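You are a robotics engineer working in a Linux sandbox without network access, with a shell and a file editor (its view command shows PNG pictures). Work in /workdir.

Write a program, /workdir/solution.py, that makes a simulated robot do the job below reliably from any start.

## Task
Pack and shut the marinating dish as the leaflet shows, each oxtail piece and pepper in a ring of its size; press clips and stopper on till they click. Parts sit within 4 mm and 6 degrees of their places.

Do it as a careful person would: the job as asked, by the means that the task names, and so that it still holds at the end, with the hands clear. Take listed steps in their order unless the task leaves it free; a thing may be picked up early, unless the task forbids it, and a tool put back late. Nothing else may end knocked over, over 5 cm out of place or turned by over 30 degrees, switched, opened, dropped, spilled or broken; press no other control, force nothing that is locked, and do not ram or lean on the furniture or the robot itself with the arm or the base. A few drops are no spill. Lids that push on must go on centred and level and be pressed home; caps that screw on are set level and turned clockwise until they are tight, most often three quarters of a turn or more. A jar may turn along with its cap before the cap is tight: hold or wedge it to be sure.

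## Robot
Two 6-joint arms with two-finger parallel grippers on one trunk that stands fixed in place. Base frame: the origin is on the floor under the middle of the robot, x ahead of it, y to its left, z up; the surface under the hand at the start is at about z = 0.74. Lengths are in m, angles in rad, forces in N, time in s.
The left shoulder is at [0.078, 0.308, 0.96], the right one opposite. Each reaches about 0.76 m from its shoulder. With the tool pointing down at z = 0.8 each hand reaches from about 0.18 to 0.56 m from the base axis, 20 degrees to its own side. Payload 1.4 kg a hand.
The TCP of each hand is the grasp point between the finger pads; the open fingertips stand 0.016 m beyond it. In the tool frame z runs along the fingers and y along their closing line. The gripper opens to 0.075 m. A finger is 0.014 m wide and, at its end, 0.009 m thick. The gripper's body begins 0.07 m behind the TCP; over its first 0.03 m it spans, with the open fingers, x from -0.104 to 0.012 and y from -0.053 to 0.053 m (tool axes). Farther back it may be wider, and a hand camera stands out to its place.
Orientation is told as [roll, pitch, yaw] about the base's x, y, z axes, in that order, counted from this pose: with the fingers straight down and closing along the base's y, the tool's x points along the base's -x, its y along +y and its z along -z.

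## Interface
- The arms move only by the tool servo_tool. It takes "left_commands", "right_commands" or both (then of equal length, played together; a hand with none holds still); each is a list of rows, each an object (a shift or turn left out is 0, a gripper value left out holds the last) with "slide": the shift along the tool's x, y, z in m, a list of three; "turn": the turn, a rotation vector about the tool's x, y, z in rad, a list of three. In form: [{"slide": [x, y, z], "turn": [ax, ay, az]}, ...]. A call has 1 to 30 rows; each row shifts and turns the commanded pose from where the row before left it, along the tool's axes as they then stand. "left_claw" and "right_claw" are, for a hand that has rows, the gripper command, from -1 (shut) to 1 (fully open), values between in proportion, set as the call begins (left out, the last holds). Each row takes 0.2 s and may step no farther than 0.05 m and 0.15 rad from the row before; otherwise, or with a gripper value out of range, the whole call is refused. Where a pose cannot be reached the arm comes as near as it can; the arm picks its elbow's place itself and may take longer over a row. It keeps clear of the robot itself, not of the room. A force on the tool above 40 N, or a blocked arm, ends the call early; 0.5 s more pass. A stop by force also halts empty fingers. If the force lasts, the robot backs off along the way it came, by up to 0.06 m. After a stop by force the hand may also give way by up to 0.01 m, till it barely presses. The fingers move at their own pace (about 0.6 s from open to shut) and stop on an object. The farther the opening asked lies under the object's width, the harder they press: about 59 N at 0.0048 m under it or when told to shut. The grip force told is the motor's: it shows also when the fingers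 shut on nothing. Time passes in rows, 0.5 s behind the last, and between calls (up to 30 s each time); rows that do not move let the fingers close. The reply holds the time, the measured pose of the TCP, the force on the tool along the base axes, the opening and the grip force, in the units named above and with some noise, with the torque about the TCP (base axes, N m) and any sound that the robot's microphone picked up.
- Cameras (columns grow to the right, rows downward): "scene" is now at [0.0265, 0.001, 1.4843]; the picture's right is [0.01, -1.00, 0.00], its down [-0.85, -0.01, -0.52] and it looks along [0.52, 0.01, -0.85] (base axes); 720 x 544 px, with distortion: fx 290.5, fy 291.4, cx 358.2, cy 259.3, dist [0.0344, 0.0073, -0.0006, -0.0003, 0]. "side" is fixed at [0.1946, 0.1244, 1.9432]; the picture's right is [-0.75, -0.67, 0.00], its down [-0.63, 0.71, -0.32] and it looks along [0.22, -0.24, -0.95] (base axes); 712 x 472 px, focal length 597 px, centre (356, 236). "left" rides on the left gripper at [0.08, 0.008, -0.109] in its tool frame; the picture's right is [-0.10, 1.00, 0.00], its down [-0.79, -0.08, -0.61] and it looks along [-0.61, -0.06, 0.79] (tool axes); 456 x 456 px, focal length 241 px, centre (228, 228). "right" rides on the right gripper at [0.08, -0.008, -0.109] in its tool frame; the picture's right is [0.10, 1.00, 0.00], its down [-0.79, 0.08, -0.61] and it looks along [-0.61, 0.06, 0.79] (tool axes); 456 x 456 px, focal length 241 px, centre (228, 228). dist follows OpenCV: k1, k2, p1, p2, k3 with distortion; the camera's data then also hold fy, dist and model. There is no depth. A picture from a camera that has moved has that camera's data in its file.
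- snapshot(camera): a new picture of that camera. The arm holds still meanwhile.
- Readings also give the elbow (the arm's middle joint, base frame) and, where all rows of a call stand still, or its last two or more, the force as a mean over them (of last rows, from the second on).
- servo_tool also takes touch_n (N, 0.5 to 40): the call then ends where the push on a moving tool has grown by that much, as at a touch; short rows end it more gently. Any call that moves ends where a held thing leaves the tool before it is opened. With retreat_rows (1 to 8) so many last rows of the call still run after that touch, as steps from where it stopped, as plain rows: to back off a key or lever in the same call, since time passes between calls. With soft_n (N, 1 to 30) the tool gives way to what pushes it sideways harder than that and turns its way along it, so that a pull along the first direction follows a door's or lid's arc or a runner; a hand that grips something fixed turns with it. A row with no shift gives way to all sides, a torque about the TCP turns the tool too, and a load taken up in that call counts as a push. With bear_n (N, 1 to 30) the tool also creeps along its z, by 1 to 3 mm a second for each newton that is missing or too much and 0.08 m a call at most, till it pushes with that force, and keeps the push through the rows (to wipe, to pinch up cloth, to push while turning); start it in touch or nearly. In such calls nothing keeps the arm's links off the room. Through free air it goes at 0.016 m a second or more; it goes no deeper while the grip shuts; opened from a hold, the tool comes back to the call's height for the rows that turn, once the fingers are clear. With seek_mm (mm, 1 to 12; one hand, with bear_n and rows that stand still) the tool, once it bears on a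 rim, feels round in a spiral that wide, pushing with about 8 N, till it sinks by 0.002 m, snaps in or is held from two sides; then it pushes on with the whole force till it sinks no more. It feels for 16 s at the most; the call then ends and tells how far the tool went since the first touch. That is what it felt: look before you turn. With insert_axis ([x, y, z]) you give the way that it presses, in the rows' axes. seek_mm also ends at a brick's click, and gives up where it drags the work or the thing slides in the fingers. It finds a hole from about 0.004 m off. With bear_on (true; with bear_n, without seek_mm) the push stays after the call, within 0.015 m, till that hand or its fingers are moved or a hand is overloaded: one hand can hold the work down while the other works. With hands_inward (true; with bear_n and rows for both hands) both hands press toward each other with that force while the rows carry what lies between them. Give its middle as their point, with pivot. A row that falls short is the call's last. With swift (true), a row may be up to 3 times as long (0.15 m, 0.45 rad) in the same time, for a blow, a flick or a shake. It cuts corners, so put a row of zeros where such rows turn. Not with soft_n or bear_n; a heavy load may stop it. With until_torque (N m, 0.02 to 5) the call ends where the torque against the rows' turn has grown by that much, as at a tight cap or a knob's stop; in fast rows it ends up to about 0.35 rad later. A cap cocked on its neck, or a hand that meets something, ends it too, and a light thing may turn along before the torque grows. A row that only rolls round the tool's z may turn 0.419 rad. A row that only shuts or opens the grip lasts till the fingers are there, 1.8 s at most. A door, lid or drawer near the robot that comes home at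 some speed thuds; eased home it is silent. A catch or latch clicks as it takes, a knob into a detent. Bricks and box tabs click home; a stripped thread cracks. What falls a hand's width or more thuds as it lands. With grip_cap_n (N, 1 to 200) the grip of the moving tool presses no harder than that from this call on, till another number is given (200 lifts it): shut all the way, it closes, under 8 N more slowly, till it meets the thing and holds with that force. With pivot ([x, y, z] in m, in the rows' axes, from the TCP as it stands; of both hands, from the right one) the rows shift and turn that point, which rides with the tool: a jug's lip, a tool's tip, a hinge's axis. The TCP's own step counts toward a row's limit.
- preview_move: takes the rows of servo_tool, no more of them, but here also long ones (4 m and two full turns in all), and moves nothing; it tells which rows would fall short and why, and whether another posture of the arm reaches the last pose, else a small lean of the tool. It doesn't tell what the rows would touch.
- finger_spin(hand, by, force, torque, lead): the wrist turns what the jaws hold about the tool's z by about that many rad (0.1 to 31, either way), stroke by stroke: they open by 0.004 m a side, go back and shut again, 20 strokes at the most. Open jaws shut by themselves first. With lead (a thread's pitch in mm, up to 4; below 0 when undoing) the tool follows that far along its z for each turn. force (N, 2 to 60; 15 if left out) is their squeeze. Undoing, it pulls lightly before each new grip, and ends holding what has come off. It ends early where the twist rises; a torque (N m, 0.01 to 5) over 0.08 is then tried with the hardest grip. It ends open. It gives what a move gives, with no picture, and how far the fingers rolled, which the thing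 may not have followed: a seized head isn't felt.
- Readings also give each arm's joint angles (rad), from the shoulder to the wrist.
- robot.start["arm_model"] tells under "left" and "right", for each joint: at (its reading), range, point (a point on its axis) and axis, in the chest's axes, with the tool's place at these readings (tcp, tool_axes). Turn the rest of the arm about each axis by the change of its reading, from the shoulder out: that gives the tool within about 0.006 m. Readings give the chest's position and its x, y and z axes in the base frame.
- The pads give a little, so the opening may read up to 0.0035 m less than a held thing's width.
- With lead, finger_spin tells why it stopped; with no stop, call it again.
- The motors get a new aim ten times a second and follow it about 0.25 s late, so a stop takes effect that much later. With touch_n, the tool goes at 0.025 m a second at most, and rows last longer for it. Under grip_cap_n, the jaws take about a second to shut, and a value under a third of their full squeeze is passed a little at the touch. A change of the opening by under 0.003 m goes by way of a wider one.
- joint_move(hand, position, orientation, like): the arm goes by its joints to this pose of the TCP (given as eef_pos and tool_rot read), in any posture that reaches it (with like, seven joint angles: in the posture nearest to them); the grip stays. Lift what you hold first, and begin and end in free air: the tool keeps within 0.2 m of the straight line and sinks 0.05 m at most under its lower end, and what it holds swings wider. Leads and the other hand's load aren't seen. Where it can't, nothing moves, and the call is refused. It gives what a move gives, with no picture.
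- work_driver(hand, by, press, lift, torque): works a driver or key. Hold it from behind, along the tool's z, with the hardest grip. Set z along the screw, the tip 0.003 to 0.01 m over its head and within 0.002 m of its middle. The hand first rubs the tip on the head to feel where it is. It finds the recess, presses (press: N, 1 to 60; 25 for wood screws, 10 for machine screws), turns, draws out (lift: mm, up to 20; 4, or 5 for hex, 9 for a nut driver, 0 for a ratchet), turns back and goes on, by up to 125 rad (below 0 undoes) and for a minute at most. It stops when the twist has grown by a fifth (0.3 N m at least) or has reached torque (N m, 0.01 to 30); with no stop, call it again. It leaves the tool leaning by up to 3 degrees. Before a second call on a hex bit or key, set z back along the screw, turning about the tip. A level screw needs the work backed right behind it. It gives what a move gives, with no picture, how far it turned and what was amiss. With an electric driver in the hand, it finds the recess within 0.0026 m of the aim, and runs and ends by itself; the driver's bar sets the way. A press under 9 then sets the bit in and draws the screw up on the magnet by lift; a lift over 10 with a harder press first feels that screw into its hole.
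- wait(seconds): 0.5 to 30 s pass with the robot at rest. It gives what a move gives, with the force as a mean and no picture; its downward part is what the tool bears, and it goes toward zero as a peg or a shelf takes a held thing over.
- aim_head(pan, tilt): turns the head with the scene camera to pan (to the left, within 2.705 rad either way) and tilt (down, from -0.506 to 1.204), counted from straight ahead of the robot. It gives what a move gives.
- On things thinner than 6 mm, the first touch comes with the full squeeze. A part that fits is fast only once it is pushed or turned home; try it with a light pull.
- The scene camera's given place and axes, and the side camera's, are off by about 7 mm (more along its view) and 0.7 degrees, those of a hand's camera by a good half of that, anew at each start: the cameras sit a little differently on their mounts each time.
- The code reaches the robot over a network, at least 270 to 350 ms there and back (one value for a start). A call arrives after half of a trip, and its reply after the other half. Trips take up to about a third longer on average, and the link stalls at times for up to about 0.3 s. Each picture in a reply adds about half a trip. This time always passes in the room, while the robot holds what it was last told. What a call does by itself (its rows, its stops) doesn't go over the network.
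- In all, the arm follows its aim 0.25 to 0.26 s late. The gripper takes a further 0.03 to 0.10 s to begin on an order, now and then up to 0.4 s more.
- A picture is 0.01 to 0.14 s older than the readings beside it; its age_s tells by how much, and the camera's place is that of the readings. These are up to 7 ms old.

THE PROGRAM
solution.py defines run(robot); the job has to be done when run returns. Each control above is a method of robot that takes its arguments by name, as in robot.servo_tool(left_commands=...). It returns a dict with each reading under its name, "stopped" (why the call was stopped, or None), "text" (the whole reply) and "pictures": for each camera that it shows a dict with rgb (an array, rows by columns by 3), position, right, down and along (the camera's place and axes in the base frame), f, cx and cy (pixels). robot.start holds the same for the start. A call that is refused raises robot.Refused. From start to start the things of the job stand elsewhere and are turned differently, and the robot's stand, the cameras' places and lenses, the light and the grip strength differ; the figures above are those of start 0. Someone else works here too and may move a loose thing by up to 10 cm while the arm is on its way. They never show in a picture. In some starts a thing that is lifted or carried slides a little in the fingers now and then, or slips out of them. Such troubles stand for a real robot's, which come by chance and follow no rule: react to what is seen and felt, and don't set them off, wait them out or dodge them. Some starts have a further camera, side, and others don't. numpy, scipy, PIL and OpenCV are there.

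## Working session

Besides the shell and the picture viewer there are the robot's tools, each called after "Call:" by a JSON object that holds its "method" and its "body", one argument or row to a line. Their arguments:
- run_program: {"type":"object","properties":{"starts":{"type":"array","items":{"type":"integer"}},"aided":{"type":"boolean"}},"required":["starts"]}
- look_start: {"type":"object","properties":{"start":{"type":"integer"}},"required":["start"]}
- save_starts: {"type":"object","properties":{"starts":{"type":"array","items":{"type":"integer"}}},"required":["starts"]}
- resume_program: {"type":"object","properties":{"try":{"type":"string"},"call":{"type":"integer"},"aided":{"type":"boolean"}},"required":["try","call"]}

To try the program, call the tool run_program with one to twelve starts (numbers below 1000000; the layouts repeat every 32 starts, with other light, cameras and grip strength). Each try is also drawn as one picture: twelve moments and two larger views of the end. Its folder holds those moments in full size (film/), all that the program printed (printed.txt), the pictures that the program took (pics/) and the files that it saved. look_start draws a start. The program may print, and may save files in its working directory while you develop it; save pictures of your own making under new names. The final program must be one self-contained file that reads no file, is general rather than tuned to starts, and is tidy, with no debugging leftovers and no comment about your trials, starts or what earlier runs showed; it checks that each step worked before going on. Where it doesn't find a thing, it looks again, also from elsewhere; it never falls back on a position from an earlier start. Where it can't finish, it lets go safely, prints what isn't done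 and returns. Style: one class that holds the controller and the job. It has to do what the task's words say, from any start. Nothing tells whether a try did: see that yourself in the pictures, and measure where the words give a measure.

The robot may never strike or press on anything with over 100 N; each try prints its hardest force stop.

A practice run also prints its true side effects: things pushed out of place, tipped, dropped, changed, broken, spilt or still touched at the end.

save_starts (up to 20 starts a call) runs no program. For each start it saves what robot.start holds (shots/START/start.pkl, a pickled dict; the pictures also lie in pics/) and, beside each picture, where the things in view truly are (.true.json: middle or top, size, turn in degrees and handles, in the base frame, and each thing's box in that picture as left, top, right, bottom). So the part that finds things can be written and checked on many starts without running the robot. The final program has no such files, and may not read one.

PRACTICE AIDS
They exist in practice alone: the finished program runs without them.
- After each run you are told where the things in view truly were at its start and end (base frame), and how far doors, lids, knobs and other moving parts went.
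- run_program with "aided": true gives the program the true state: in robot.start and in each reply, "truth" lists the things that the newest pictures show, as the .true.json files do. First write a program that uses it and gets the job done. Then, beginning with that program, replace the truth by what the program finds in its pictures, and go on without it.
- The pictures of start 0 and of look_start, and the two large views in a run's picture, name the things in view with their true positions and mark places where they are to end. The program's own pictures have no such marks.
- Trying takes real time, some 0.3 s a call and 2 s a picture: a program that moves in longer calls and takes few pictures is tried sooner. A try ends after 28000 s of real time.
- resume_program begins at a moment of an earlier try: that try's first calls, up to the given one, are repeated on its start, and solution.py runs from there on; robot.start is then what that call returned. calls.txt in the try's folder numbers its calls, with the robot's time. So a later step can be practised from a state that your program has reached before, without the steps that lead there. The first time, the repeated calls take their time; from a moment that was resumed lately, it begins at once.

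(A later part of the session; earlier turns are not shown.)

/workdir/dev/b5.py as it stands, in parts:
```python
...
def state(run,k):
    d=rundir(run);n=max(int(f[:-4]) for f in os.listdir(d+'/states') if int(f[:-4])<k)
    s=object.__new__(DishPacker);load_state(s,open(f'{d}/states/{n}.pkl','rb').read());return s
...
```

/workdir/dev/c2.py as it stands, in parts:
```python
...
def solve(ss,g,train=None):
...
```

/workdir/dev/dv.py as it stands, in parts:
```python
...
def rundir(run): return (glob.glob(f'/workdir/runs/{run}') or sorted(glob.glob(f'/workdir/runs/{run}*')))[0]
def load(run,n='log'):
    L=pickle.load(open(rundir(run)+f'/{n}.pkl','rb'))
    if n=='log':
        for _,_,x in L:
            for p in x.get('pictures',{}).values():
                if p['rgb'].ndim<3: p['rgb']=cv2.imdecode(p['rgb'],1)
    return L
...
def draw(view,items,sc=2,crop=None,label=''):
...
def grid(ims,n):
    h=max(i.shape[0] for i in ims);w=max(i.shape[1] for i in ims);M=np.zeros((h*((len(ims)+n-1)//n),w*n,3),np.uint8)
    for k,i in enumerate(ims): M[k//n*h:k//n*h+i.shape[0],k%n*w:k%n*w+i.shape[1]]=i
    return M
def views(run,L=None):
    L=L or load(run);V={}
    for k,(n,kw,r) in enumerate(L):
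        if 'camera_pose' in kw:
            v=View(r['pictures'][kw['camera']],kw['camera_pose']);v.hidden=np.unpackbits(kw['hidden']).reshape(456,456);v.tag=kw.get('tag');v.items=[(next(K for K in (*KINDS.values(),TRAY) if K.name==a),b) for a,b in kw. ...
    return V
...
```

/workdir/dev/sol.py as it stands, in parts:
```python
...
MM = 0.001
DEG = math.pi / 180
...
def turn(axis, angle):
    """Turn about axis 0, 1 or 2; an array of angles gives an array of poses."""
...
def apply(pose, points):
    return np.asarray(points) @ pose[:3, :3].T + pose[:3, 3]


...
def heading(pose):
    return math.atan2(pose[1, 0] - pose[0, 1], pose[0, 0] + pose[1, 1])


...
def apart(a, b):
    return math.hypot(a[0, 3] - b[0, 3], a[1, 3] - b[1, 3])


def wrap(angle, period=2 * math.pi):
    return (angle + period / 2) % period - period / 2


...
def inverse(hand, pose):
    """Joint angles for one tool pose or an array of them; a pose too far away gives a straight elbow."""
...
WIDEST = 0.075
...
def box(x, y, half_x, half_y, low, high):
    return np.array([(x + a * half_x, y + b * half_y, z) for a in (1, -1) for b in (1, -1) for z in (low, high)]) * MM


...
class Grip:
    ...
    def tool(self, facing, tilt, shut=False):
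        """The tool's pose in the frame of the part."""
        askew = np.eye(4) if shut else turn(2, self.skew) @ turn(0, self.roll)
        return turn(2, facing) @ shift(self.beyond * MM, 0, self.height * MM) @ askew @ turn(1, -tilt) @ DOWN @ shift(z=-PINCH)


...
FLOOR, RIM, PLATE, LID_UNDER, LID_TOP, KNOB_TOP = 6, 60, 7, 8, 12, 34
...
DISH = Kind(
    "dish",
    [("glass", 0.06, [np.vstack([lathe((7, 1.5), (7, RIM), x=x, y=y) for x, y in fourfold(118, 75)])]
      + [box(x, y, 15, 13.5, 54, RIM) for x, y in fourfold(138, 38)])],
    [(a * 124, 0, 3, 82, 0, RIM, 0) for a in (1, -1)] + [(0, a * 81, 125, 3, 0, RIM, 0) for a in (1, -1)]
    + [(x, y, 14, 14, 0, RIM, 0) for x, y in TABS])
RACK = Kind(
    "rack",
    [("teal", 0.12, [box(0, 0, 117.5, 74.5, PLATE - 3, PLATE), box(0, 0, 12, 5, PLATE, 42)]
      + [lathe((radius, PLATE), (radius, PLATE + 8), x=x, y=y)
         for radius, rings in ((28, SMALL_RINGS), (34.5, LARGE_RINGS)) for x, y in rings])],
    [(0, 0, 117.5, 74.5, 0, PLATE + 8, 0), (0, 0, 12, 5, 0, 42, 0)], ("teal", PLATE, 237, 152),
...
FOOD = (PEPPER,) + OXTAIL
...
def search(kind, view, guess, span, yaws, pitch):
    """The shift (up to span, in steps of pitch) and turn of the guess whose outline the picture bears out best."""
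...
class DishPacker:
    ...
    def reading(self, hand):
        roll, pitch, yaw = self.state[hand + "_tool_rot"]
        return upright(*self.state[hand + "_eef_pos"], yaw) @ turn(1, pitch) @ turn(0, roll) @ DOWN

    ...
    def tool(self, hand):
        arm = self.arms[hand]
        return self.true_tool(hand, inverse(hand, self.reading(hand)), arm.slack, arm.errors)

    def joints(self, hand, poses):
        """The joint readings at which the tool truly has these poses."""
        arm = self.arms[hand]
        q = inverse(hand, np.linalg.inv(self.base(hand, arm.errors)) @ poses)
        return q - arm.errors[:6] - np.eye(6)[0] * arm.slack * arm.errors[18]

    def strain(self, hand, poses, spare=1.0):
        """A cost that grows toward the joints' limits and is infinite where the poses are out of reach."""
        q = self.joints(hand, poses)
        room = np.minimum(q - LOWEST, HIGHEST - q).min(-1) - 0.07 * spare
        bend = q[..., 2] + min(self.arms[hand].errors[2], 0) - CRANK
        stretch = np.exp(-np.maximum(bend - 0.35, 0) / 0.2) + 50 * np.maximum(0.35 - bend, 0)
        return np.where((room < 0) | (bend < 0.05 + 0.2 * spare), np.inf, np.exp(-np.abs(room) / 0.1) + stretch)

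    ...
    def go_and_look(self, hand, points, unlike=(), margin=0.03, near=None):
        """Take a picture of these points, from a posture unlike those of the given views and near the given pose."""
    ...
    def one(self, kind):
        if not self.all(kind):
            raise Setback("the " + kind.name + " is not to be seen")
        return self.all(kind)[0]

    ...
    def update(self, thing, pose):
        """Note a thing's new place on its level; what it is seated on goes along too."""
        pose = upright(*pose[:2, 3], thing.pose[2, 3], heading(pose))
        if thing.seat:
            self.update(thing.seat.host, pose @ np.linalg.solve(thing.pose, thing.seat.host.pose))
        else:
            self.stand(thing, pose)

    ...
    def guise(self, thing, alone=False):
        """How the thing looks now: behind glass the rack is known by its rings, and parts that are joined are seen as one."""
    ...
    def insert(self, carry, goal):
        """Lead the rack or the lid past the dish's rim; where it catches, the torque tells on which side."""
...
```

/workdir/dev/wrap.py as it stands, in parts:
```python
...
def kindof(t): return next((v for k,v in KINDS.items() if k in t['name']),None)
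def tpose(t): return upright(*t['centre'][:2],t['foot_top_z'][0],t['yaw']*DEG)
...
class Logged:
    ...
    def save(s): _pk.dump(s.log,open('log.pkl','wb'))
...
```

```bash
cd /workdir/dev; cat dv.py; cat ed.py; python - <<'E'
from b5 import *
L=load('029_start0')
s=state('029_start0',44)
st={}
for x in L[:45]: st.update({n:v for n,v in x[2].items() if n.startswith(('left_','right_','time_s'))})
s.state=st
print(s.tool('right'), st['right_joint angles'])
v=views('029_start0',L)
print(list(v))
for k in range(39,46): print(k,L[k][0],L[k][2].get('right_eef_pos'),L[k][2].get('right_joint angles'))
E
```

```text
from sol import *
import pickle,glob,json,time,sys
np.set_printoptions(precision=3,suppress=True,linewidth=170)
KINDS={'clip':CLIP,'dish':DISH,'rack':RACK,'lid':LID,'pepper':PEPPER,'small':SMALL,'large':LARGE,'stopper':STOPPER}
def kindof(t): return next((v for k,v in KINDS.items() if k in t['name']),None)
def tpose(t): return upright(*t['centre'][:2],t['foot_top_z'][0],t['yaw']*DEG)
def rundir(run): return (glob.glob(f'/workdir/runs/{run}') or sorted(glob.glob(f'/workdir/runs/{run}*')))[0]
def load(run,n='log'):
    L=pickle.load(open(rundir(run)+f'/{n}.pkl','rb'))
    if n=='log':
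        for _,_,x in L:
            for p in x.get('pictures',{}).values():
                if p['rgb'].ndim<3: p['rgb']=cv2.imdecode(p['rgb'],1)
    return L
def save(im,n='m'): cv2.imwrite(f'/workdir/dev/img/{n}.png',np.ascontiguousarray(im[...,::-1]))
def T4(c): T=shift(*c[0]);T[:3,:3]=c[1];return T
def mmdeg(x): return np.r_[x[:3]/MM,x[3:6]/DEG].round(1)
def draw(view,items,sc=2,crop=None,label=''):
    im=cv2.resize(view.rgb,None,fx=sc,fy=sc,interpolation=cv2.INTER_CUBIC)
    h=cv2.resize(view.hidden,None,fx=sc,fy=sc,interpolation=cv2.INTER_NEAREST)>0
    im[h]=(im[h]*0.7+np.array([0,0,50])).astype(np.uint8)
    for n,(kind,pose) in enumerate(items):
        for _,_,S in kind.layers:
            for p in outline(S,pose,view,3/sc*1.5)[1]:
                if abs(p).max()<2000: cv2.circle(im,tuple(((p+.5)*sc-.5).round().astype(int).tolist()),0 if sc<3 else 1,[(0,255,0),(255,255,0),(255,0,255)][n%3],-1)
    if crop is not None:
        c,r=crop;c=np.clip(np.array(c),r,np.array(view.rgb.shape[1::-1])-r).astype(int);im=im[(c[1]-r)*sc:(c[1]+r)*sc,(c[0]-r)*sc:(c[0]+r)*sc].copy()
    cv2.putText(im,str(label),(2,12),0,0.42,(0,0,0),3);cv2.putText(im,str(label),(2,12),0,0.42,(255,255,0));return im
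def grid(ims,n):
    h=max(i.shape[0] for i in ims);w=max(i.shape[1] for i in ims);M=np.zeros((h*((len(ims)+n-1)//n),w*n,3),np.uint8)
    for k,i in enumerate(ims): M[k//n*h:k//n*h+i.shape[0],k%n*w:k%n*w+i.shape[1]]=i
    return M
def views(run,L=None):
    L=L or load(run);V={}
    for k,(n,kw,r) in enumerate(L):
        if 'camera_pose' in kw:
            v=View(r['pictures'][kw['camera']],kw['camera_pose']);v.hidden=np.unpackbits(kw['hidden']).reshape(456,456);v.tag=kw.get('tag');v.items=[(next(K for K in (*KINDS.values(),TRAY) if K.name==a),b) for a,b in kw.get('items',[])];v.truth=r.get('truth');v.tool=kw['tool'];v.k=k;v.hand=kw['camera'];V[k]=v
    return V
def shape_fit(model,g,sig,obs,sched=(6,4,3,2,2),psig=(.01,.01,1e-4,1e-4,1e-4,.1)):
    # obs: list of [pose, views]; model(g)->layers
    g=np.array(g,float);g0=g.copy();n=len(g)
    for reach in sched:
        M=[]
        for oi,(pose,vs) in enumerate(obs):
            for v in vs:
                for li,(col,least,S) in enumerate(model(g)):
                    X,uv,nr=outline(S,pose,v,3)
                    if not len(X): continue
                    ok=v.shows(uv)&v.shows(uv+3*nr)&v.shows(uv-3*nr)
                    if ok.sum()<5: continue
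                    X,uv,nr=X[ok],uv[ok],nr[ok];off,fall=edges(v.colour(col),uv,nr,reach);k=fall>least
                    W=np.vstack(S);D=[]
                    # express each point by its two hull corners
                    A=np.vstack([(i+o,j+o) for s,o in zip(S,np.cumsum([0]+[len(s) for s in S])) if v.local(apply(pose,s))[:,2].min()>.01 for h in [cv2.convexHull(v.pixels(apply(pose,s)).astype(np.float32),returnPoints=False)[:,0]] for i,j in zip(h,np.roll(h,-1))])
                    d=W[A[:,1]]-W[A[:,0]];t=np.clip(((X[:,None]-W[A[:,0]])*d).sum(-1)/((d*d).sum(-1)+1e-12),0,1);e=np.linalg.norm(W[A[:,0]]+d*t[...,None]-X[:,None],axis=-1).argmin(1)
                    M.append((oi,li,v,A[e][k],t[np.arange(len(X)),e][k,None],(uv+nr*off[:,None])[k],nr[k]))
        def res(z):
            W=[np.vstack(S) for _,_,S in model(z[:n])];P=[o[0]@step(z[n+6*i:n+6*i+6]*MM) for i,o in enumerate(obs)]
            return np.concatenate([(z[:n]-g0)/sig,z[n:]*MM/np.tile(psig,len(obs))]+[((v.pixels(apply(P[oi],W[li][A[:,0]]*(1-t)+W[li][A[:,1]]*t))-uv)*nr).sum(1) for oi,li,v,A,t,uv,nr in M])
        r=least_squares(res,np.r_[g,np.zeros(6*len(obs))],loss='cauchy',f_scale=max(reach/4,.6),max_nfev=10);g=r.x[:n]
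        for i,o in enumerate(obs): o[0]=o[0]@step(r.x[n+6*i:n+6*i+6]*MM)
    print('g',g.round(1),'med',np.median(abs(r.fun)).round(2),len(r.fun));return g
def edit(p,pairs):
    p=p if p.startswith('/') else '/workdir/dev/'+({'a':'src/a_geom.py','b':'src/b_vision.py','c':'src/c_robot.py','d':'src/d_survey.py','e':'src/e_job.py'}.get(p,p))
    s=open(p).read()
    for a,b in pairs:
        assert s.count(a)==1,(p,s.count(a),a);s=s.replace(a,b)
    open(p,'w').write(s)
[[-0.522  0.842  0.137  0.436]
 [ 0.822  0.453  0.345 -0.254]
 [ 0.229  0.293 -0.928  0.971]
 [ 0.     0.     0.     1.   ]] [-0.129, 0.387, 0.0, 1.484, 1.152, 1.203, 0.932]
[7, 9, 11, 13, 15, 17, 22, 24, 31, 44, 49, 54, 59, 64]
39 servo_tool [0.0323, -0.6038, 0.9605] [-1.662, 0.278, 0.0, 1.581, 1.262, 1.573, -0.002]
40 servo_tool [0.0322, -0.6038, 0.9605] [-1.662, 0.278, 0.0, 1.581, 1.262, 1.573, -0.002]
41 servo_tool [0.0323, -0.6038, 0.9605] [-1.662, 0.278, 0.0, 1.581, 1.262, 1.573, -0.002]
42 snapshot None None
43 servo_tool [0.4401, -0.2555, 0.9713] [-0.129, 0.387, 0.0, 1.484, 1.152, 1.203, 0.932]
44 snapshot None None
45 servo_tool [0.0303, -0.602, 0.9595] [-1.67, 0.274, 0.0, 1.59, 1.258, 1.571, 0.012]
```

```bash
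cd /workdir/dev; cat > /tmp/t1.py <<'E'
import sys;sys.path.insert(0,'/workdir/dev')
from b5 import *
L=load('029_start0')
s=state('029_start0',44)
st={}
for x in L[:45]: st.update({n:v for n,v in x[2].items() if n.startswith(('left_','right_','time_s'))})
s.state=st
v=views('029_start0',L)[44]
v.joints=inverse('right',s.reading('right'))
rack=s.one(RACK)
s.glide=lambda *a,**k: True
s.look=lambda h:None
tr=s.travel
def travel(h,g,gap=None):
    print(g.round(3), s.joints(h,g), s.strain(h,g,0.), s.room(h,np.array([s.tool(h),g]),WIDEST))
    room=s.room
    def rr(*a,**k):
        r=room(*a,**k);print('room',len(r),r.min());return r
    s.room=rr
    sn=s.strain
    def ss(*a,**k):
        r=sn(*a,**k);print('strain',np.max(r));return r
    s.strain=ss
    tr(h,g,gap)
s.travel=travel
s.go_and_look('right',apply(rack.pose, box(0, 0, 105, 65, PLATE, PLATE)),[v],0.045)
E
python /tmp/t1.py 2>&1 | tail -50
```

```text
[[ 0.295 -0.886  0.359  0.376]
 [-0.929 -0.354 -0.111 -0.139]
 [ 0.225 -0.301 -0.927  0.972]
 [ 0.     0.     0.     1.   ]] [ 0.734  0.165  1.771  0.981  0.329 -1.213] 0.006606353591332537 [0.05 0.05]
room 2 0.05
strain 0.03309576147144439
strain inf
strain inf
strain inf
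strain inf
strain inf
strain inf
strain inf
strain inf
strain inf
strain inf
strain inf
strain inf
strain inf
strain inf
strain inf
strain inf
Traceback (most recent call last):
  File "/tmp/t1.py", line 26, in <module>
    s.go_and_look('right',apply(rack.pose, box(0, 0, 105, 65, PLATE, PLATE)),[v],0.045)
    ~~~~~~~~~~~~~^^^^^^^^^^^^^^^^^^^^^^^^^^^^^^^^^^^^^^^^^^^^^^^^^^^^^^^^^^^^^^^^^^^^^^
  File "/workdir/dev/sol.py", line 967, in go_and_look
    self.travel(hand, poses[cost.argmin()], None if self.arms[hand].holds else WIDEST)
    ~~~~~~~~~~~^^^^^^^^^^^^^^^^^^^^^^^^^^^^^^^^^^^^^^^^^^^^^^^^^^^^^^^^^^^^^^^^^^^^^^^
  File "/tmp/t1.py", line 24, in travel
    tr(h,g,gap)
    ~~^^^^^^^^^
  File "/workdir/dev/sol.py", line 908, in travel
    raise Setback("no free way for the " + hand + " hand")
sol.Setback: no free way for the right hand
```

```bash
cd /workdir/dev; ls ../runs | tr '\n' ' '; cat > b6.py <<'E'
# confirm errors: food in the rack's frame, estimate against truth
from b5 import *
import re
rows=[]
for d in sorted(glob.glob('/workdir/runs/02[1-9]_*')+glob.glob('/workdir/runs/03*')):
    run=os.path.basename(d)
    if not os.path.exists(d+'/log.pkl'): continue
    L=pickle.load(open(d+'/log.pkl','rb'));N=open(d+'/notes.txt').read().split('\n')
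    for k,(n,kw,r) in enumerate(L):
        it=kw.get('items',[]) if isinstance(kw,dict) else []
        if len(it)<2 or it[0][0]!='rack' or not r.get('truth'): continue
        line=next((l for l in N if l.startswith(f'{k} ') and 'locate rack' in l),'')
        if not any(l.startswith(f'{k} ') and 'sits' in l for l in N) or 'NONE' in line: continue
        m=re.search(r'sup (\S+) c(\S+) seen (\S+) h(\d+)',line)
        R=it[0][1];tr=[t for t in r['truth'] if kindof(t) is RACK]
        if not tr or not m: continue
        TR=tpose(tr[0]);TR=TR@turn(2,math.pi*round(wrap(heading(R)-heading(TR))/math.pi))
        for name,P in it[1:]:
            if 'oxtail' not in name and name!='pepper': continue
            e=np.linalg.solve(R,P)[:2,3]
            c=[(np.linalg.solve(TR,tpose(t))[:2,3],t) for t in r['truth'] if kindof(t) in FOOD]
            t,tt=min(c,key=lambda x:np.linalg.norm(x[0]-e))
            cam=kw['camera_pose'][:3,3];ray=cam-P[:3,3]-(0,0,.03)
            rows.append((run,k,name[:5],len(it),np.linalg.norm(e-t)/MM,float(m[1]),float(m[3]),int(m[4]),math.atan2(np.hypot(*ray[:2]),ray[2])/DEG,np.linalg.norm(ray)/MM,math.acos(min(R[2,2],1))/DEG,tt['tilt']))
pickle.dump(rows,open('/tmp/b6.pkl','wb'))
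A=np.array([r[3:] for r in rows],float)
print(len(rows))
def st(name,m): 
    if m.any(): print(f'{name:28s} n={m.sum():3d} med {np.median(A[m,1]):.2f} p90 {np.percentile(A[m,1],90):.2f} max {A[m,1].max():.2f}')
single=A[:,0]==2
st('single',single);st('inspect',~single)
for lo,hi in((0,1),(1,4),(4,10),(10,99)): st(f'holes {lo}-{hi}',single&(A[:,4]>=lo)&(A[:,4]<hi))
for lo,hi in((0,.2),(.2,.35),(.35,.6),(.6,2)): st(f'seen {lo}-{hi}',single&(A[:,3]>=lo)&(A[:,3]<hi))
for lo,hi in((0,10),(10,18),(18,26),(26,90)): st(f'slant {lo}-{hi}',single&(A[:,5]>=lo)&(A[:,5]<hi));st(f'  insp slant {lo}-{hi}',~single&(A[:,5]>=lo)&(A[:,5]<hi))
for r in rows:
    if r[4]>1.8: print(r[:4],'err %.1f sup %.2f seen %.2f h%d slant %.0f dist %.0f racktilt %.1f tilt %d'%r[4:])
E
python b6.py
```

```text
002_start1 005_start0 006_start21 007_start12 007_start4 007_start44 008_start2 009_start6 010_start21 011_start21 012_start21 013_start11 013_start12 013_start21 014_start11 014_start21 015_start32 015_start35 015_start39 015_start40 015_start42 015_start47 015_start48 015_start49 015_start56 015_start62 016_start0 017_start16 017_start21 018_start16 018_start21 019_start11 019_start20 019_start9 020_start11 020_start16 020_start19 020_start21 021_start11 022_start11 023_start11 023_start16 023_start19 023_start21 024_start19 024_start20 024_start5 024_start9 025_start21 026_start20 027_start19 028_start19 028_start24 028_start25 029_start0 029_start10 029_start7 194
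single                       n=138 med 1.11 p90 2.17 max 4.17
inspect                      n= 56 med 1.67 p90 3.60 max 4.24
holes 0-1                    n= 28 med 1.48 p90 2.95 max 4.03
holes 1-4                    n= 12 med 1.17 p90 1.63 max 3.51
holes 4-10                   n= 24 med 1.44 p90 2.73 max 4.17
holes 10-99                  n= 74 med 0.94 p90 1.68 max 3.40
seen 0.2-0.35                n=  2 med 2.37 p90 3.28 max 3.50
seen 0.35-0.6                n=101 med 1.21 p90 2.17 max 4.17
seen 0.6-2                   n= 35 med 0.93 p90 1.93 max 4.03
slant 0-10                   n= 35 med 1.07 p90 1.87 max 3.40
  insp slant 0-10            n=  1 med 3.71 p90 3.71 max 3.71
slant 10-18                  n=  8 med 1.44 p90 1.93 max 2.05
  insp slant 10-18           n=  6 med 2.14 p90 3.89 max 4.06
slant 18-26                  n= 70 med 1.05 p90 2.18 max 4.17
  insp slant 18-26           n= 17 med 2.48 p90 3.46 max 3.76
slant 26-90                  n= 25 med 1.21 p90 2.98 max 4.03
  insp slant 26-90           n= 32 med 1.56 p90 3.27 max 4.24
('023_start11', 184, 'small', 2) err 1.8 sup 0.81 seen 0.77 h14 slant 40 dist 187 racktilt 0.7 tilt 0
('023_start11', 201, 'large', 2) err 2.0 sup 0.82 seen 0.50 h7 slant 23 dist 206 racktilt 0.9 tilt 0
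('023_start21', 78, 'peppe', 2) err 2.0 sup 0.84 seen 0.67 h28 slant 27 dist 190 racktilt 0.7 tilt 0
('023_start21', 148, 'small', 2) err 2.2 sup 0.67 seen 0.75 h23 slant 30 dist 188 racktilt 0.2 tilt 0
('023_start21', 247, 'large', 2) err 3.5 sup 0.67 seen 0.32 h0 slant 52 dist 171 racktilt 0.5 tilt 0
('024_start19', 229, 'large', 2) err 2.0 sup 0.89 seen 0.57 h8 slant 25 dist 182 racktilt 1.2 tilt 0
('024_start19', 277, 'large', 2) err 2.7 sup 0.63 seen 0.42 h0 slant 18 dist 187 racktilt 1.2 tilt 0
('024_start19', 351, 'large', 2) err 2.2 sup 0.77 seen 0.46 h12 slant 21 dist 204 racktilt 0.9 tilt 0
('024_start19', 459, 'large', 2) err 2.0 sup 0.81 seen 0.45 h0 slant 12 dist 194 racktilt 1.0 tilt 0
('024_start19', 461, 'peppe', 9) err 2.7 sup 0.80 seen 0.60 h0 slant 23 dist 359 racktilt 0.2 tilt 0
('024_start19', 461, 'small', 9) err 2.3 sup 0.80 seen 0.60 h0 slant 16 dist 342 racktilt 0.2 tilt 0
('024_start19', 461, 'large', 9) err 3.3 sup 0.80 seen 0.60 h0 slant 21 dist 353 racktilt 0.2 tilt 0
('024_start19', 461, 'large', 9) err 2.8 sup 0.80 seen 0.60 h0 slant 21 dist 353 racktilt 0.2 tilt 0
('024_start19', 463, 'small', 2) err 2.3 sup 0.67 seen 0.41 h0 slant 2 dist 195 racktilt 1.1 tilt 0
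('024_start19', 486, 'small', 2) err 3.6 sup 0.72 seen 0.63 h0 slant 30 dist 199 racktilt 0.1 tilt 14
('024_start19', 506, 'small', 2) err 4.0 sup 0.71 seen 0.64 h0 slant 30 dist 201 racktilt 0.1 tilt 14
('024_start19', 508, 'peppe', 9) err 2.3 sup 0.81 seen 0.65 h0 slant 24 dist 362 racktilt 0.3 tilt 0
('024_start19', 508, 'small', 9) err 4.1 sup 0.81 seen 0.65 h0 slant 17 dist 347 racktilt 0.3 tilt 14
('024_start19', 508, 'large', 9) err 3.1 sup 0.81 seen 0.65 h0 slant 21 dist 356 racktilt 0.3 tilt 0
('024_start19', 508, 'large', 9) err 3.0 sup 0.81 seen 0.65 h0 slant 22 dist 357 racktilt 0.3 tilt 0
('024_start20', 348, 'peppe', 9) err 2.9 sup 0.84 seen 0.45 h0 slant 35 dist 307 racktilt 0.1 tilt 0
('024_start20', 348, 'peppe', 9) err 2.6 sup 0.84 seen 0.45 h0 slant 35 dist 306 racktilt 0.1 tilt 0
('024_start20', 348, 'large', 9) err 2.7 sup 0.84 seen 0.45 h0 slant 33 dist 298 racktilt 0.1 tilt 0
('024_start9', 260, 'large', 2) err 3.0 sup 0.61 seen 0.52 h8 slant 19 dist 200 racktilt 1.5 tilt 0
('024_start9', 306, 'large', 2) err 2.9 sup 0.71 seen 0.44 h11 slant 23 dist 193 racktilt 0.8 tilt 0
('024_start9', 387, 'large', 2) err 1.9 sup 0.79 seen 0.51 h5 slant 18 dist 203 racktilt 1.5 tilt 0
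('024_start9', 422, 'large', 2) err 2.1 sup 0.81 seen 0.48 h0 slant 21 dist 204 racktilt 0.8 tilt 0
('024_start9', 425, 'peppe', 9) err 3.5 sup 0.84 seen 0.64 h0 slant 27 dist 372 racktilt 0.4 tilt 0
('024_start9', 425, 'peppe', 9) err 3.7 sup 0.84 seen 0.64 h0 slant 18 dist 350 racktilt 0.4 tilt 0
('024_start9', 425, 'large', 9) err 3.7 sup 0.84 seen 0.64 h0 slant 9 dist 336 racktilt 0.4 tilt 0
('024_start9', 425, 'small', 9) err 3.7 sup 0.84 seen 0.64 h0 slant 19 dist 352 racktilt 0.4 tilt 0
('024_start9', 425, 'small', 9) err 2.9 sup 0.84 seen 0.64 h0 slant 26 dist 371 racktilt 0.4 tilt 0
('024_start9', 425, 'large', 9) err 2.4 sup 0.84 seen 0.64 h0 slant 29 dist 382 racktilt 0.4 tilt 0
('024_start9', 425, 'large', 9) err 3.3 sup 0.84 seen 0.64 h0 slant 33 dist 399 racktilt 0.4 tilt 0
('024_start9', 425, 'large', 9) err 3.8 sup 0.84 seen 0.64 h0 slant 20 dist 354 racktilt 0.4 tilt 0
('028_start19', 207, 'small', 2) err 3.4 sup 0.79 seen 0.50 h25 slant 1 dist 197 racktilt 0.9 tilt 11
('028_start19', 236, 'small', 2) err 2.2 sup 0.82 seen 0.52 h25 slant 2 dist 198 racktilt 0.3 tilt 8
('028_start24', 547, 'large', 2) err 1.9 sup 0.73 seen 0.39 h0 slant 21 dist 194 racktilt 1.2 tilt 0
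('028_start24', 596, 'peppe', 9) err 2.5 sup 0.70 seen 0.52 h0 slant 25 dist 241 racktilt 0.2 tilt 0
('028_start24', 596, 'peppe', 9) err 2.9 sup 0.70 seen 0.52 h0 slant 35 dist 266 racktilt 0.2 tilt 0
('028_start24', 596, 'small', 9) err 2.8 sup 0.70 seen 0.52 h0 slant 24 dist 238 racktilt 0.2 tilt 0
('028_start24', 596, 'small', 9) err 4.2 sup 0.70 seen 0.52 h0 slant 37 dist 270 racktilt 0.2 tilt 0
('028_start24', 596, 'large', 9) err 2.6 sup 0.70 seen 0.52 h0 slant 38 dist 275 racktilt 0.2 tilt 0
('028_start24', 596, 'large', 9) err 1.9 sup 0.70 seen 0.52 h0 slant 31 dist 253 racktilt 0.2 tilt 0
('028_start24', 596, 'large', 9) err 3.4 sup 0.70 seen 0.52 h0 slant 44 dist 302 racktilt 0.2 tilt 0
('028_start24', 596, 'large', 9) err 1.9 sup 0.70 seen 0.52 h0 slant 14 dist 225 racktilt 0.2 tilt 0
('028_start24', 598, 'peppe', 2) err 1.9 sup 0.76 seen 0.49 h0 slant 2 dist 195 racktilt 1.2 tilt 0
('028_start24', 600, 'small', 2) err 1.9 sup 0.74 seen 0.50 h0 slant 2 dist 193 racktilt 0.5 tilt 0
('028_start24', 604, 'large', 2) err 1.9 sup 0.82 seen 0.41 h0 slant 2 dist 196 racktilt 1.2 tilt 0
('029_start10', 320, 'large', 2) err 4.2 sup 0.67 seen 0.51 h7 slant 20 dist 195 racktilt 0.5 tilt 0
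('029_start10', 333, 'large', 2) err 4.1 sup 0.67 seen 0.50 h7 slant 21 dist 194 racktilt 0.6 tilt 0
('029_start10', 359, 'large', 2) err 3.5 sup 0.73 seen 0.52 h1 slant 19 dist 196 racktilt 2.1 tilt 0
('029_start10', 417, 'large', 2) err 2.3 sup 0.81 seen 0.41 h0 slant 25 dist 200 racktilt 1.2 tilt 0
```

```bash
cd /workdir/dev; cat sv.py; cat > /tmp/t2.py <<'E'
import sys;sys.path.insert(0,'/workdir/dev')
from b5 import *
ims=[]
for run,k in (('029_start10',320),('028_start24',596),('028_start24',604),('024_start9',425)):
    L=load(run);v=views(run,L)[k];s=state(run,k)
    R=v.items[0][1]
    im=draw(v,[(s.guise(s.one(RACK)),R)],2,label=f'{run} {k}')[:560]
    ims.append(im)
save(grid(ims,2))
E
python /tmp/t2.py
```

```text
# sv.py RUN:k,k RUN:k ... : show logged hand pictures with what was fitted
from dv import *
ims=[]
for a in sys.argv[1:]:
    run,ks=a.split(':');L=load(run);V=views(run,L)
    for k in map(int,ks.split(',')):
        k=max(i for i in range(k+1) if L[i][2].get('pictures'))
        ims.append(draw(V[k],V[k].items,2,label=f'{run[-2:]}:{k}')[:580] if k in V else cv2.resize(list(L[k][2]['pictures'].values())[0]['rgb'][110:400,130:586],None,fx=2,fy=2,interpolation=cv2.INTER_CUBIC))
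    del L,V
save(grid(ims,min(len(ims),2)))
```

View /workdir/dev/img/m.png

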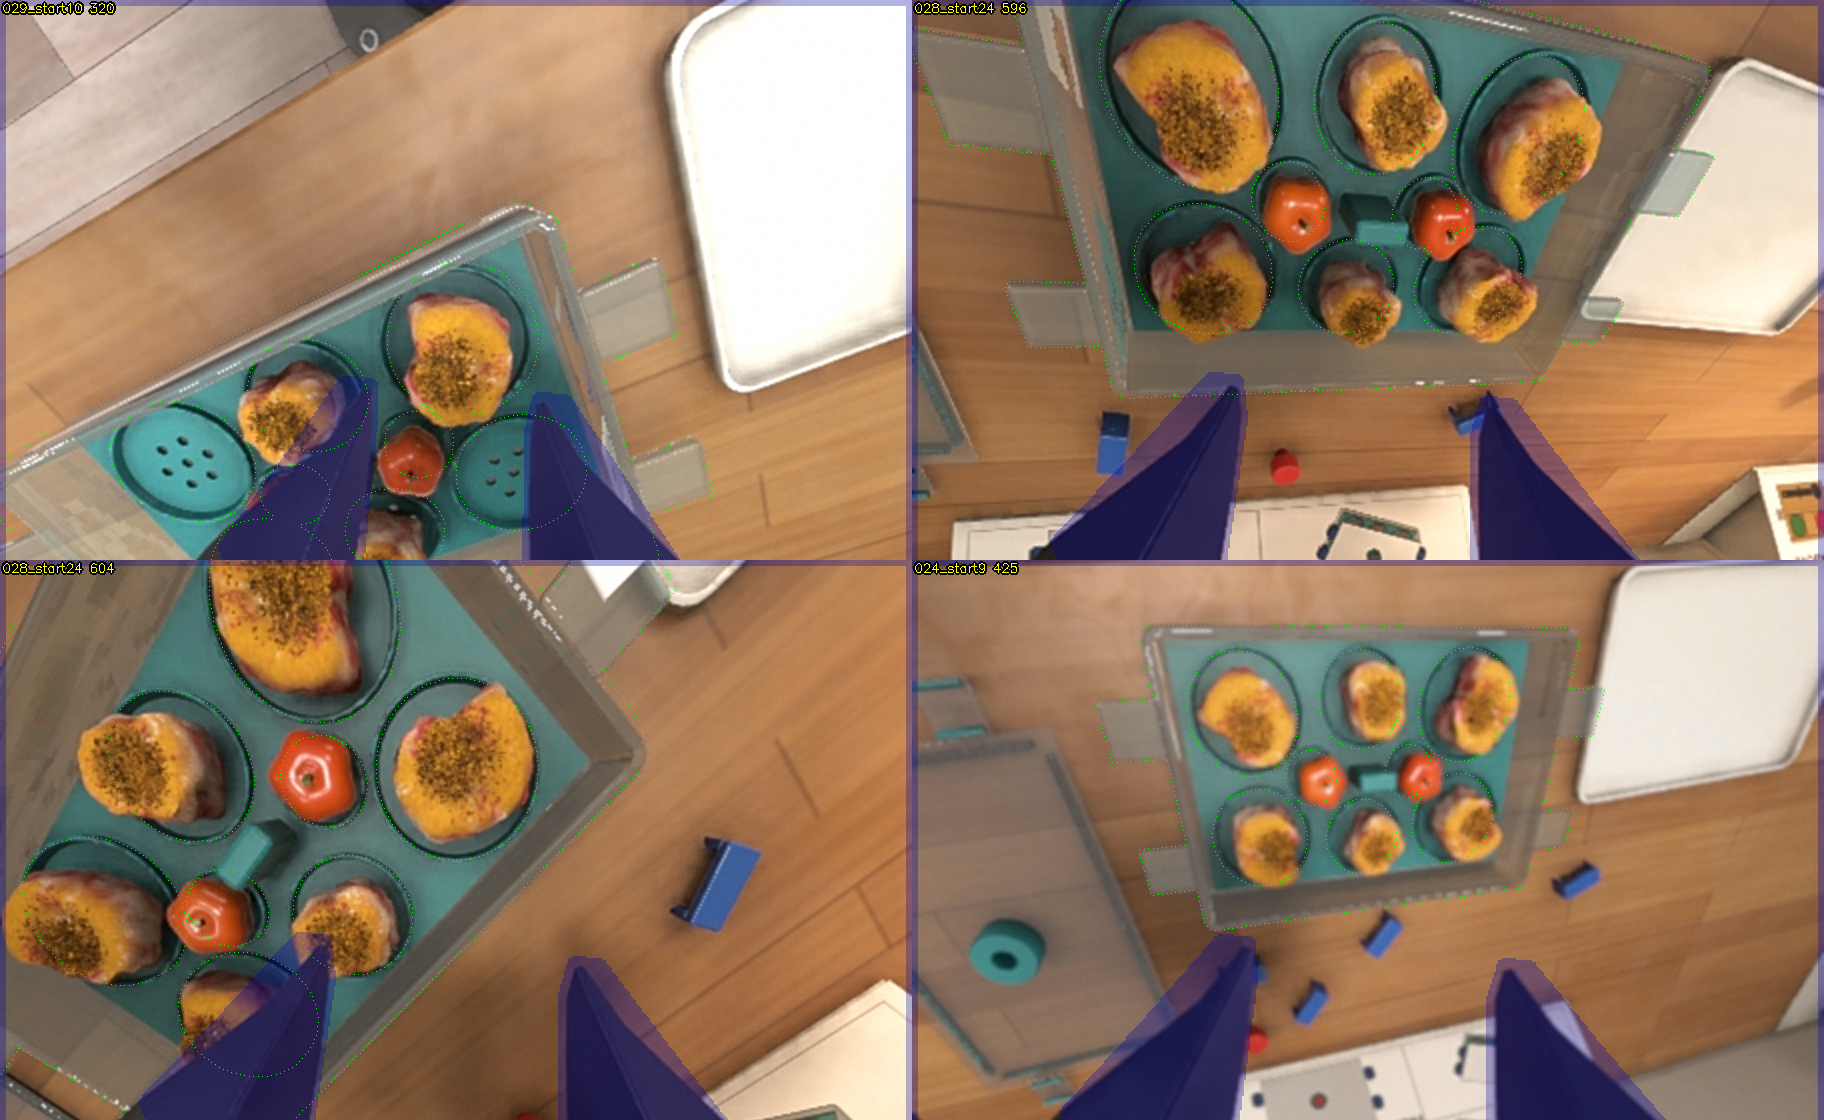

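```bash
cd /workdir/dev; cat > /tmp/t3.py <<'E'
import sys;sys.path.insert(0,'/workdir/dev')
from b5 import *
for run in ('029_start10','028_start24','024_start9','024_start19','024_start20','029_start7','028_start25'):
    L=pickle.load(open(rundir(run)+'/log.pkl','rb'));last=None;out=[]
    for k,(n,kw,r) in enumerate(L):
        if not(r.get('truth') and r.get('pictures')): continue
        T={kindof(t):tpose(t) for t in r['truth'] if kindof(t) in (RACK,DISH)}
        if len(T)<2 or apart(T[RACK],T[DISH])>.012 or T[RACK][2,3]>.748: continue
        P=np.linalg.solve(T[DISH],T[RACK]);x=np.r_[P[:2,3]/MM,wrap(heading(P),math.pi)/DEG]
        if last is None or abs(x-last).max()>1.1:
            s=state(run,k);E=np.linalg.solve(s.one(DISH).pose,s.one(RACK).pose)
            if abs(wrap(heading(s.one(DISH).pose)-heading(T[DISH])))>2: E=turn(2,math.pi)@E
            out.append(f'{k}:{x.round(1)} est{(E[:2,3]/MM).round(1) if s.one(RACK).seat else ""}');last=x
    print(run,*out)
E
python /tmp/t3.py
```

```text
029_start10 48:[-1.  0.  0.] est 159:[ 3. -3.  0.] est[-2.1 -1.3]
028_start24 59:[1.1 0.9 0. ] est 125:[-1.   0.1  0. ] est[1.5 1.2]
024_start9 51:[1.9 1.1 1. ] est 64:[-0.  0.  1.] est 109:[ 0.1 -2.   1. ] est[0.2 0.1] 169:[-1.9 -1.1  1. ] est[0.2 0.1]
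024_start19 94:[-0.1  2.   0. ] est 322:[ 2.  -0.9  1. ] est[-0.8  0.9]
024_start20 51:[-0.1  1.   0. ] est 332:[-0.9 -1.1  0. ] est[0.1 1.1]
029_start7 103:[ 3.1 -2.9  0. ] est 119:[-0.  1.  0.] est
028_start25 51:[0. 2. 0.] est 335:[-2.  2.  0.] est[-0.8  1.8]
```

```bash
cd /workdir; python - <<'E'
import cv2
im=cv2.imread('start0/pics/000_scene.png');print(im.shape)
s=im.shape[1]/720
c=im[int(120*s):int(420*s),int(180*s):int(620*s)]
cv2.imwrite('dev/img/m.png',cv2.resize(c,None,fx=3/s,fy=3/s,interpolation=cv2.INTER_CUBIC))
E
awk '$1>=128 && $1<=162' runs/029_start10/notes.txt | cut -c1-150 | head -50; ls runs/029_start7; cat shots/0/*scene*.true.json 2>/dev/null | head -c 1200
```

```text
(544, 720, 3)
129 344s    home 2 at [0.1 -0.1 0.3] F[0.2 0.0 -0.1] M[0.1 0.1] lag[0.7 -0.9 2.2]
132 354s    home 1 at [-0.4 -0.5 -0.4] F[1.5 -0.8 -0.1] M[0.2 0.3] lag[1.2 -0.5 2.7]
132 354s   touch 5 h -0.3 at [-0.4 -0.5 0.3] F[1.5 -0.8 -0.1] M[0.2 0.3] lag[1.2 -0.5 2.7]
136 361s    locate rack  sup 0.75 c0.69 seen 0.64 h28 moved [0.1 -0.4 0.4 -0.8 -0.5 0.0] err[-8.8 2.0 0.4 -0.1]
136 361s    locate pepper  sup 0.92 c0.75 seen 0.98 h0 moved [-1.0 0.2 -0.1 -0.0 -0.0 -0.0] err[-8.8 2.8 -0.0 -38.6]
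136 361s   sits pepper True [-1.0 0.2 -0.1 -0.0 -0.0 -0.0]
136 361s  CONFIRM pepper True TRUE[-0.5 -0.5 0.0 38.9] tilt 0 EST[-1.0 0.2 0.0]
138 366s survey 17 dish[-7.5 0.9 -0.0 0.1] lid[-11.3 1.7 -0.0 -0.8] pepp[-7.9 0.9 0.0 -72.9] larg[-4.2 -0.4 -0.0 -3.7] larg[-1.7 2.2 0.0 -13.3] larg[-
138 366s PLAN pepper [594.1 -54.1 740.0] right seat [396.9 -212.0 753.0] cost 13.5 w31 face 210 tilt 30 spin 120   cpu 2.2
140 374s    locate pepper  sup 0.75 c0.74 seen 0.98 h0 moved [-0.5 -3.0 0.1 -0.0 0.0 0.0] err[-6.9 3.8 0.1 -72.9]
143 381s   lower [36.0 13.0 0.0] at [0.5 1.0 1.0] F[-0.9 0.2 1.0] M[-0.3 0.0] lag[-0.7 -1.8 -3.8]
144 384s  take True gap 27.4
147 389s    hold sup 0.59 c0.57 seen 0.51 h0 gap 27.5 moved [-0.7 0.8 1.7 0.0 -0.0 -0.0] err[-7.4 3.7 -1.4 -73.9]
147 389s    locate rack  sup 0.71 c0.73 seen 0.54 h26 moved [0.5 -0.3 -0.3 -0.1 -0.4 0.2] err[-8.5 2.5 -0.3 0.0]
147 389s   aim: tool off [-38.2 -1.5 -64.1 0.0 -0.1 0.0] world [1.7 0.5 74.6] TRUE[0.1 1.0 75.0 73.9] tilt 1 EST[-1.7 0.4 74.5]
149 395s   lower [52.0 17.0] at [-0.1 -0.7 17.1] F[0.0 0.1 0.3] M[0.0 -0.1] lag[-0.2 -0.1 -1.2]
150 395s    hold sup 0.34 c0.33 seen 0.52 h0 gap 27.5 moved [0.0 -0.0 -0.0 0.0 -0.0 -0.0] err[-7.4 3.2 -0.7 -74.0]
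150 395s    locate rack  sup 0.69 c0.60 seen 0.56 h21 moved [-0.4 0.9 -0.0 -0.4 -0.4 -0.2] err[-9.4 2.1 -0.0 -0.2]
150 395s   aim: tool off [-8.4 -0.9 -14.5 -0.0 -0.0 0.0] world [0.7 -0.4 16.8] TRUE[2.3 0.9 17.0 73.9] tilt 1 EST[-0.4 0.7 17.0]
151 399s    home 1 at [0.4 0.1 -1.9] F[-3.5 -0.5 1.9] M[-0.4 -0.9] lag[-0.6 -0.3 0.8]
158 421s    home 4 at [1.1 0.6 0.6] F[0.3 0.6 0.2] M[-0.6 -0.3] lag[-2.7 -3.7 -1.1]
158 421s   touch 8 h 3.6 at [1.1 0.6 5.2] F[0.3 0.6 0.2] M[-0.6 -0.3] lag[-2.7 -3.7 -1.1]
159 421s    hold sup 0.35 c0.33 seen 0.51 h0 gap 27.5 moved [0.0 -0.0 -0.0 0.0 -0.0 -0.0] err[-7.0 2.3 -1.1 -74.0]
159 421s    locate rack  sup 0.61 c0.51 seen 0.49 h19 moved [-3.7 1.9 -0.5 -0.2 -0.6 -0.1] err[-8.4 2.5 -0.5 -0.3]
159 421s   aim: tool off [-12.6 -0.1 5.4 0.1 0.0 0.0] world [6.9 11.7 1.6] TRUE[-3.3 -2.8 6.0 73.9] tilt 1 EST[-11.8 -6.7 1.5]
calls.txt
film
film.png
log.pkl
notes.txt
pics
printed.txt
solution.py
states
```

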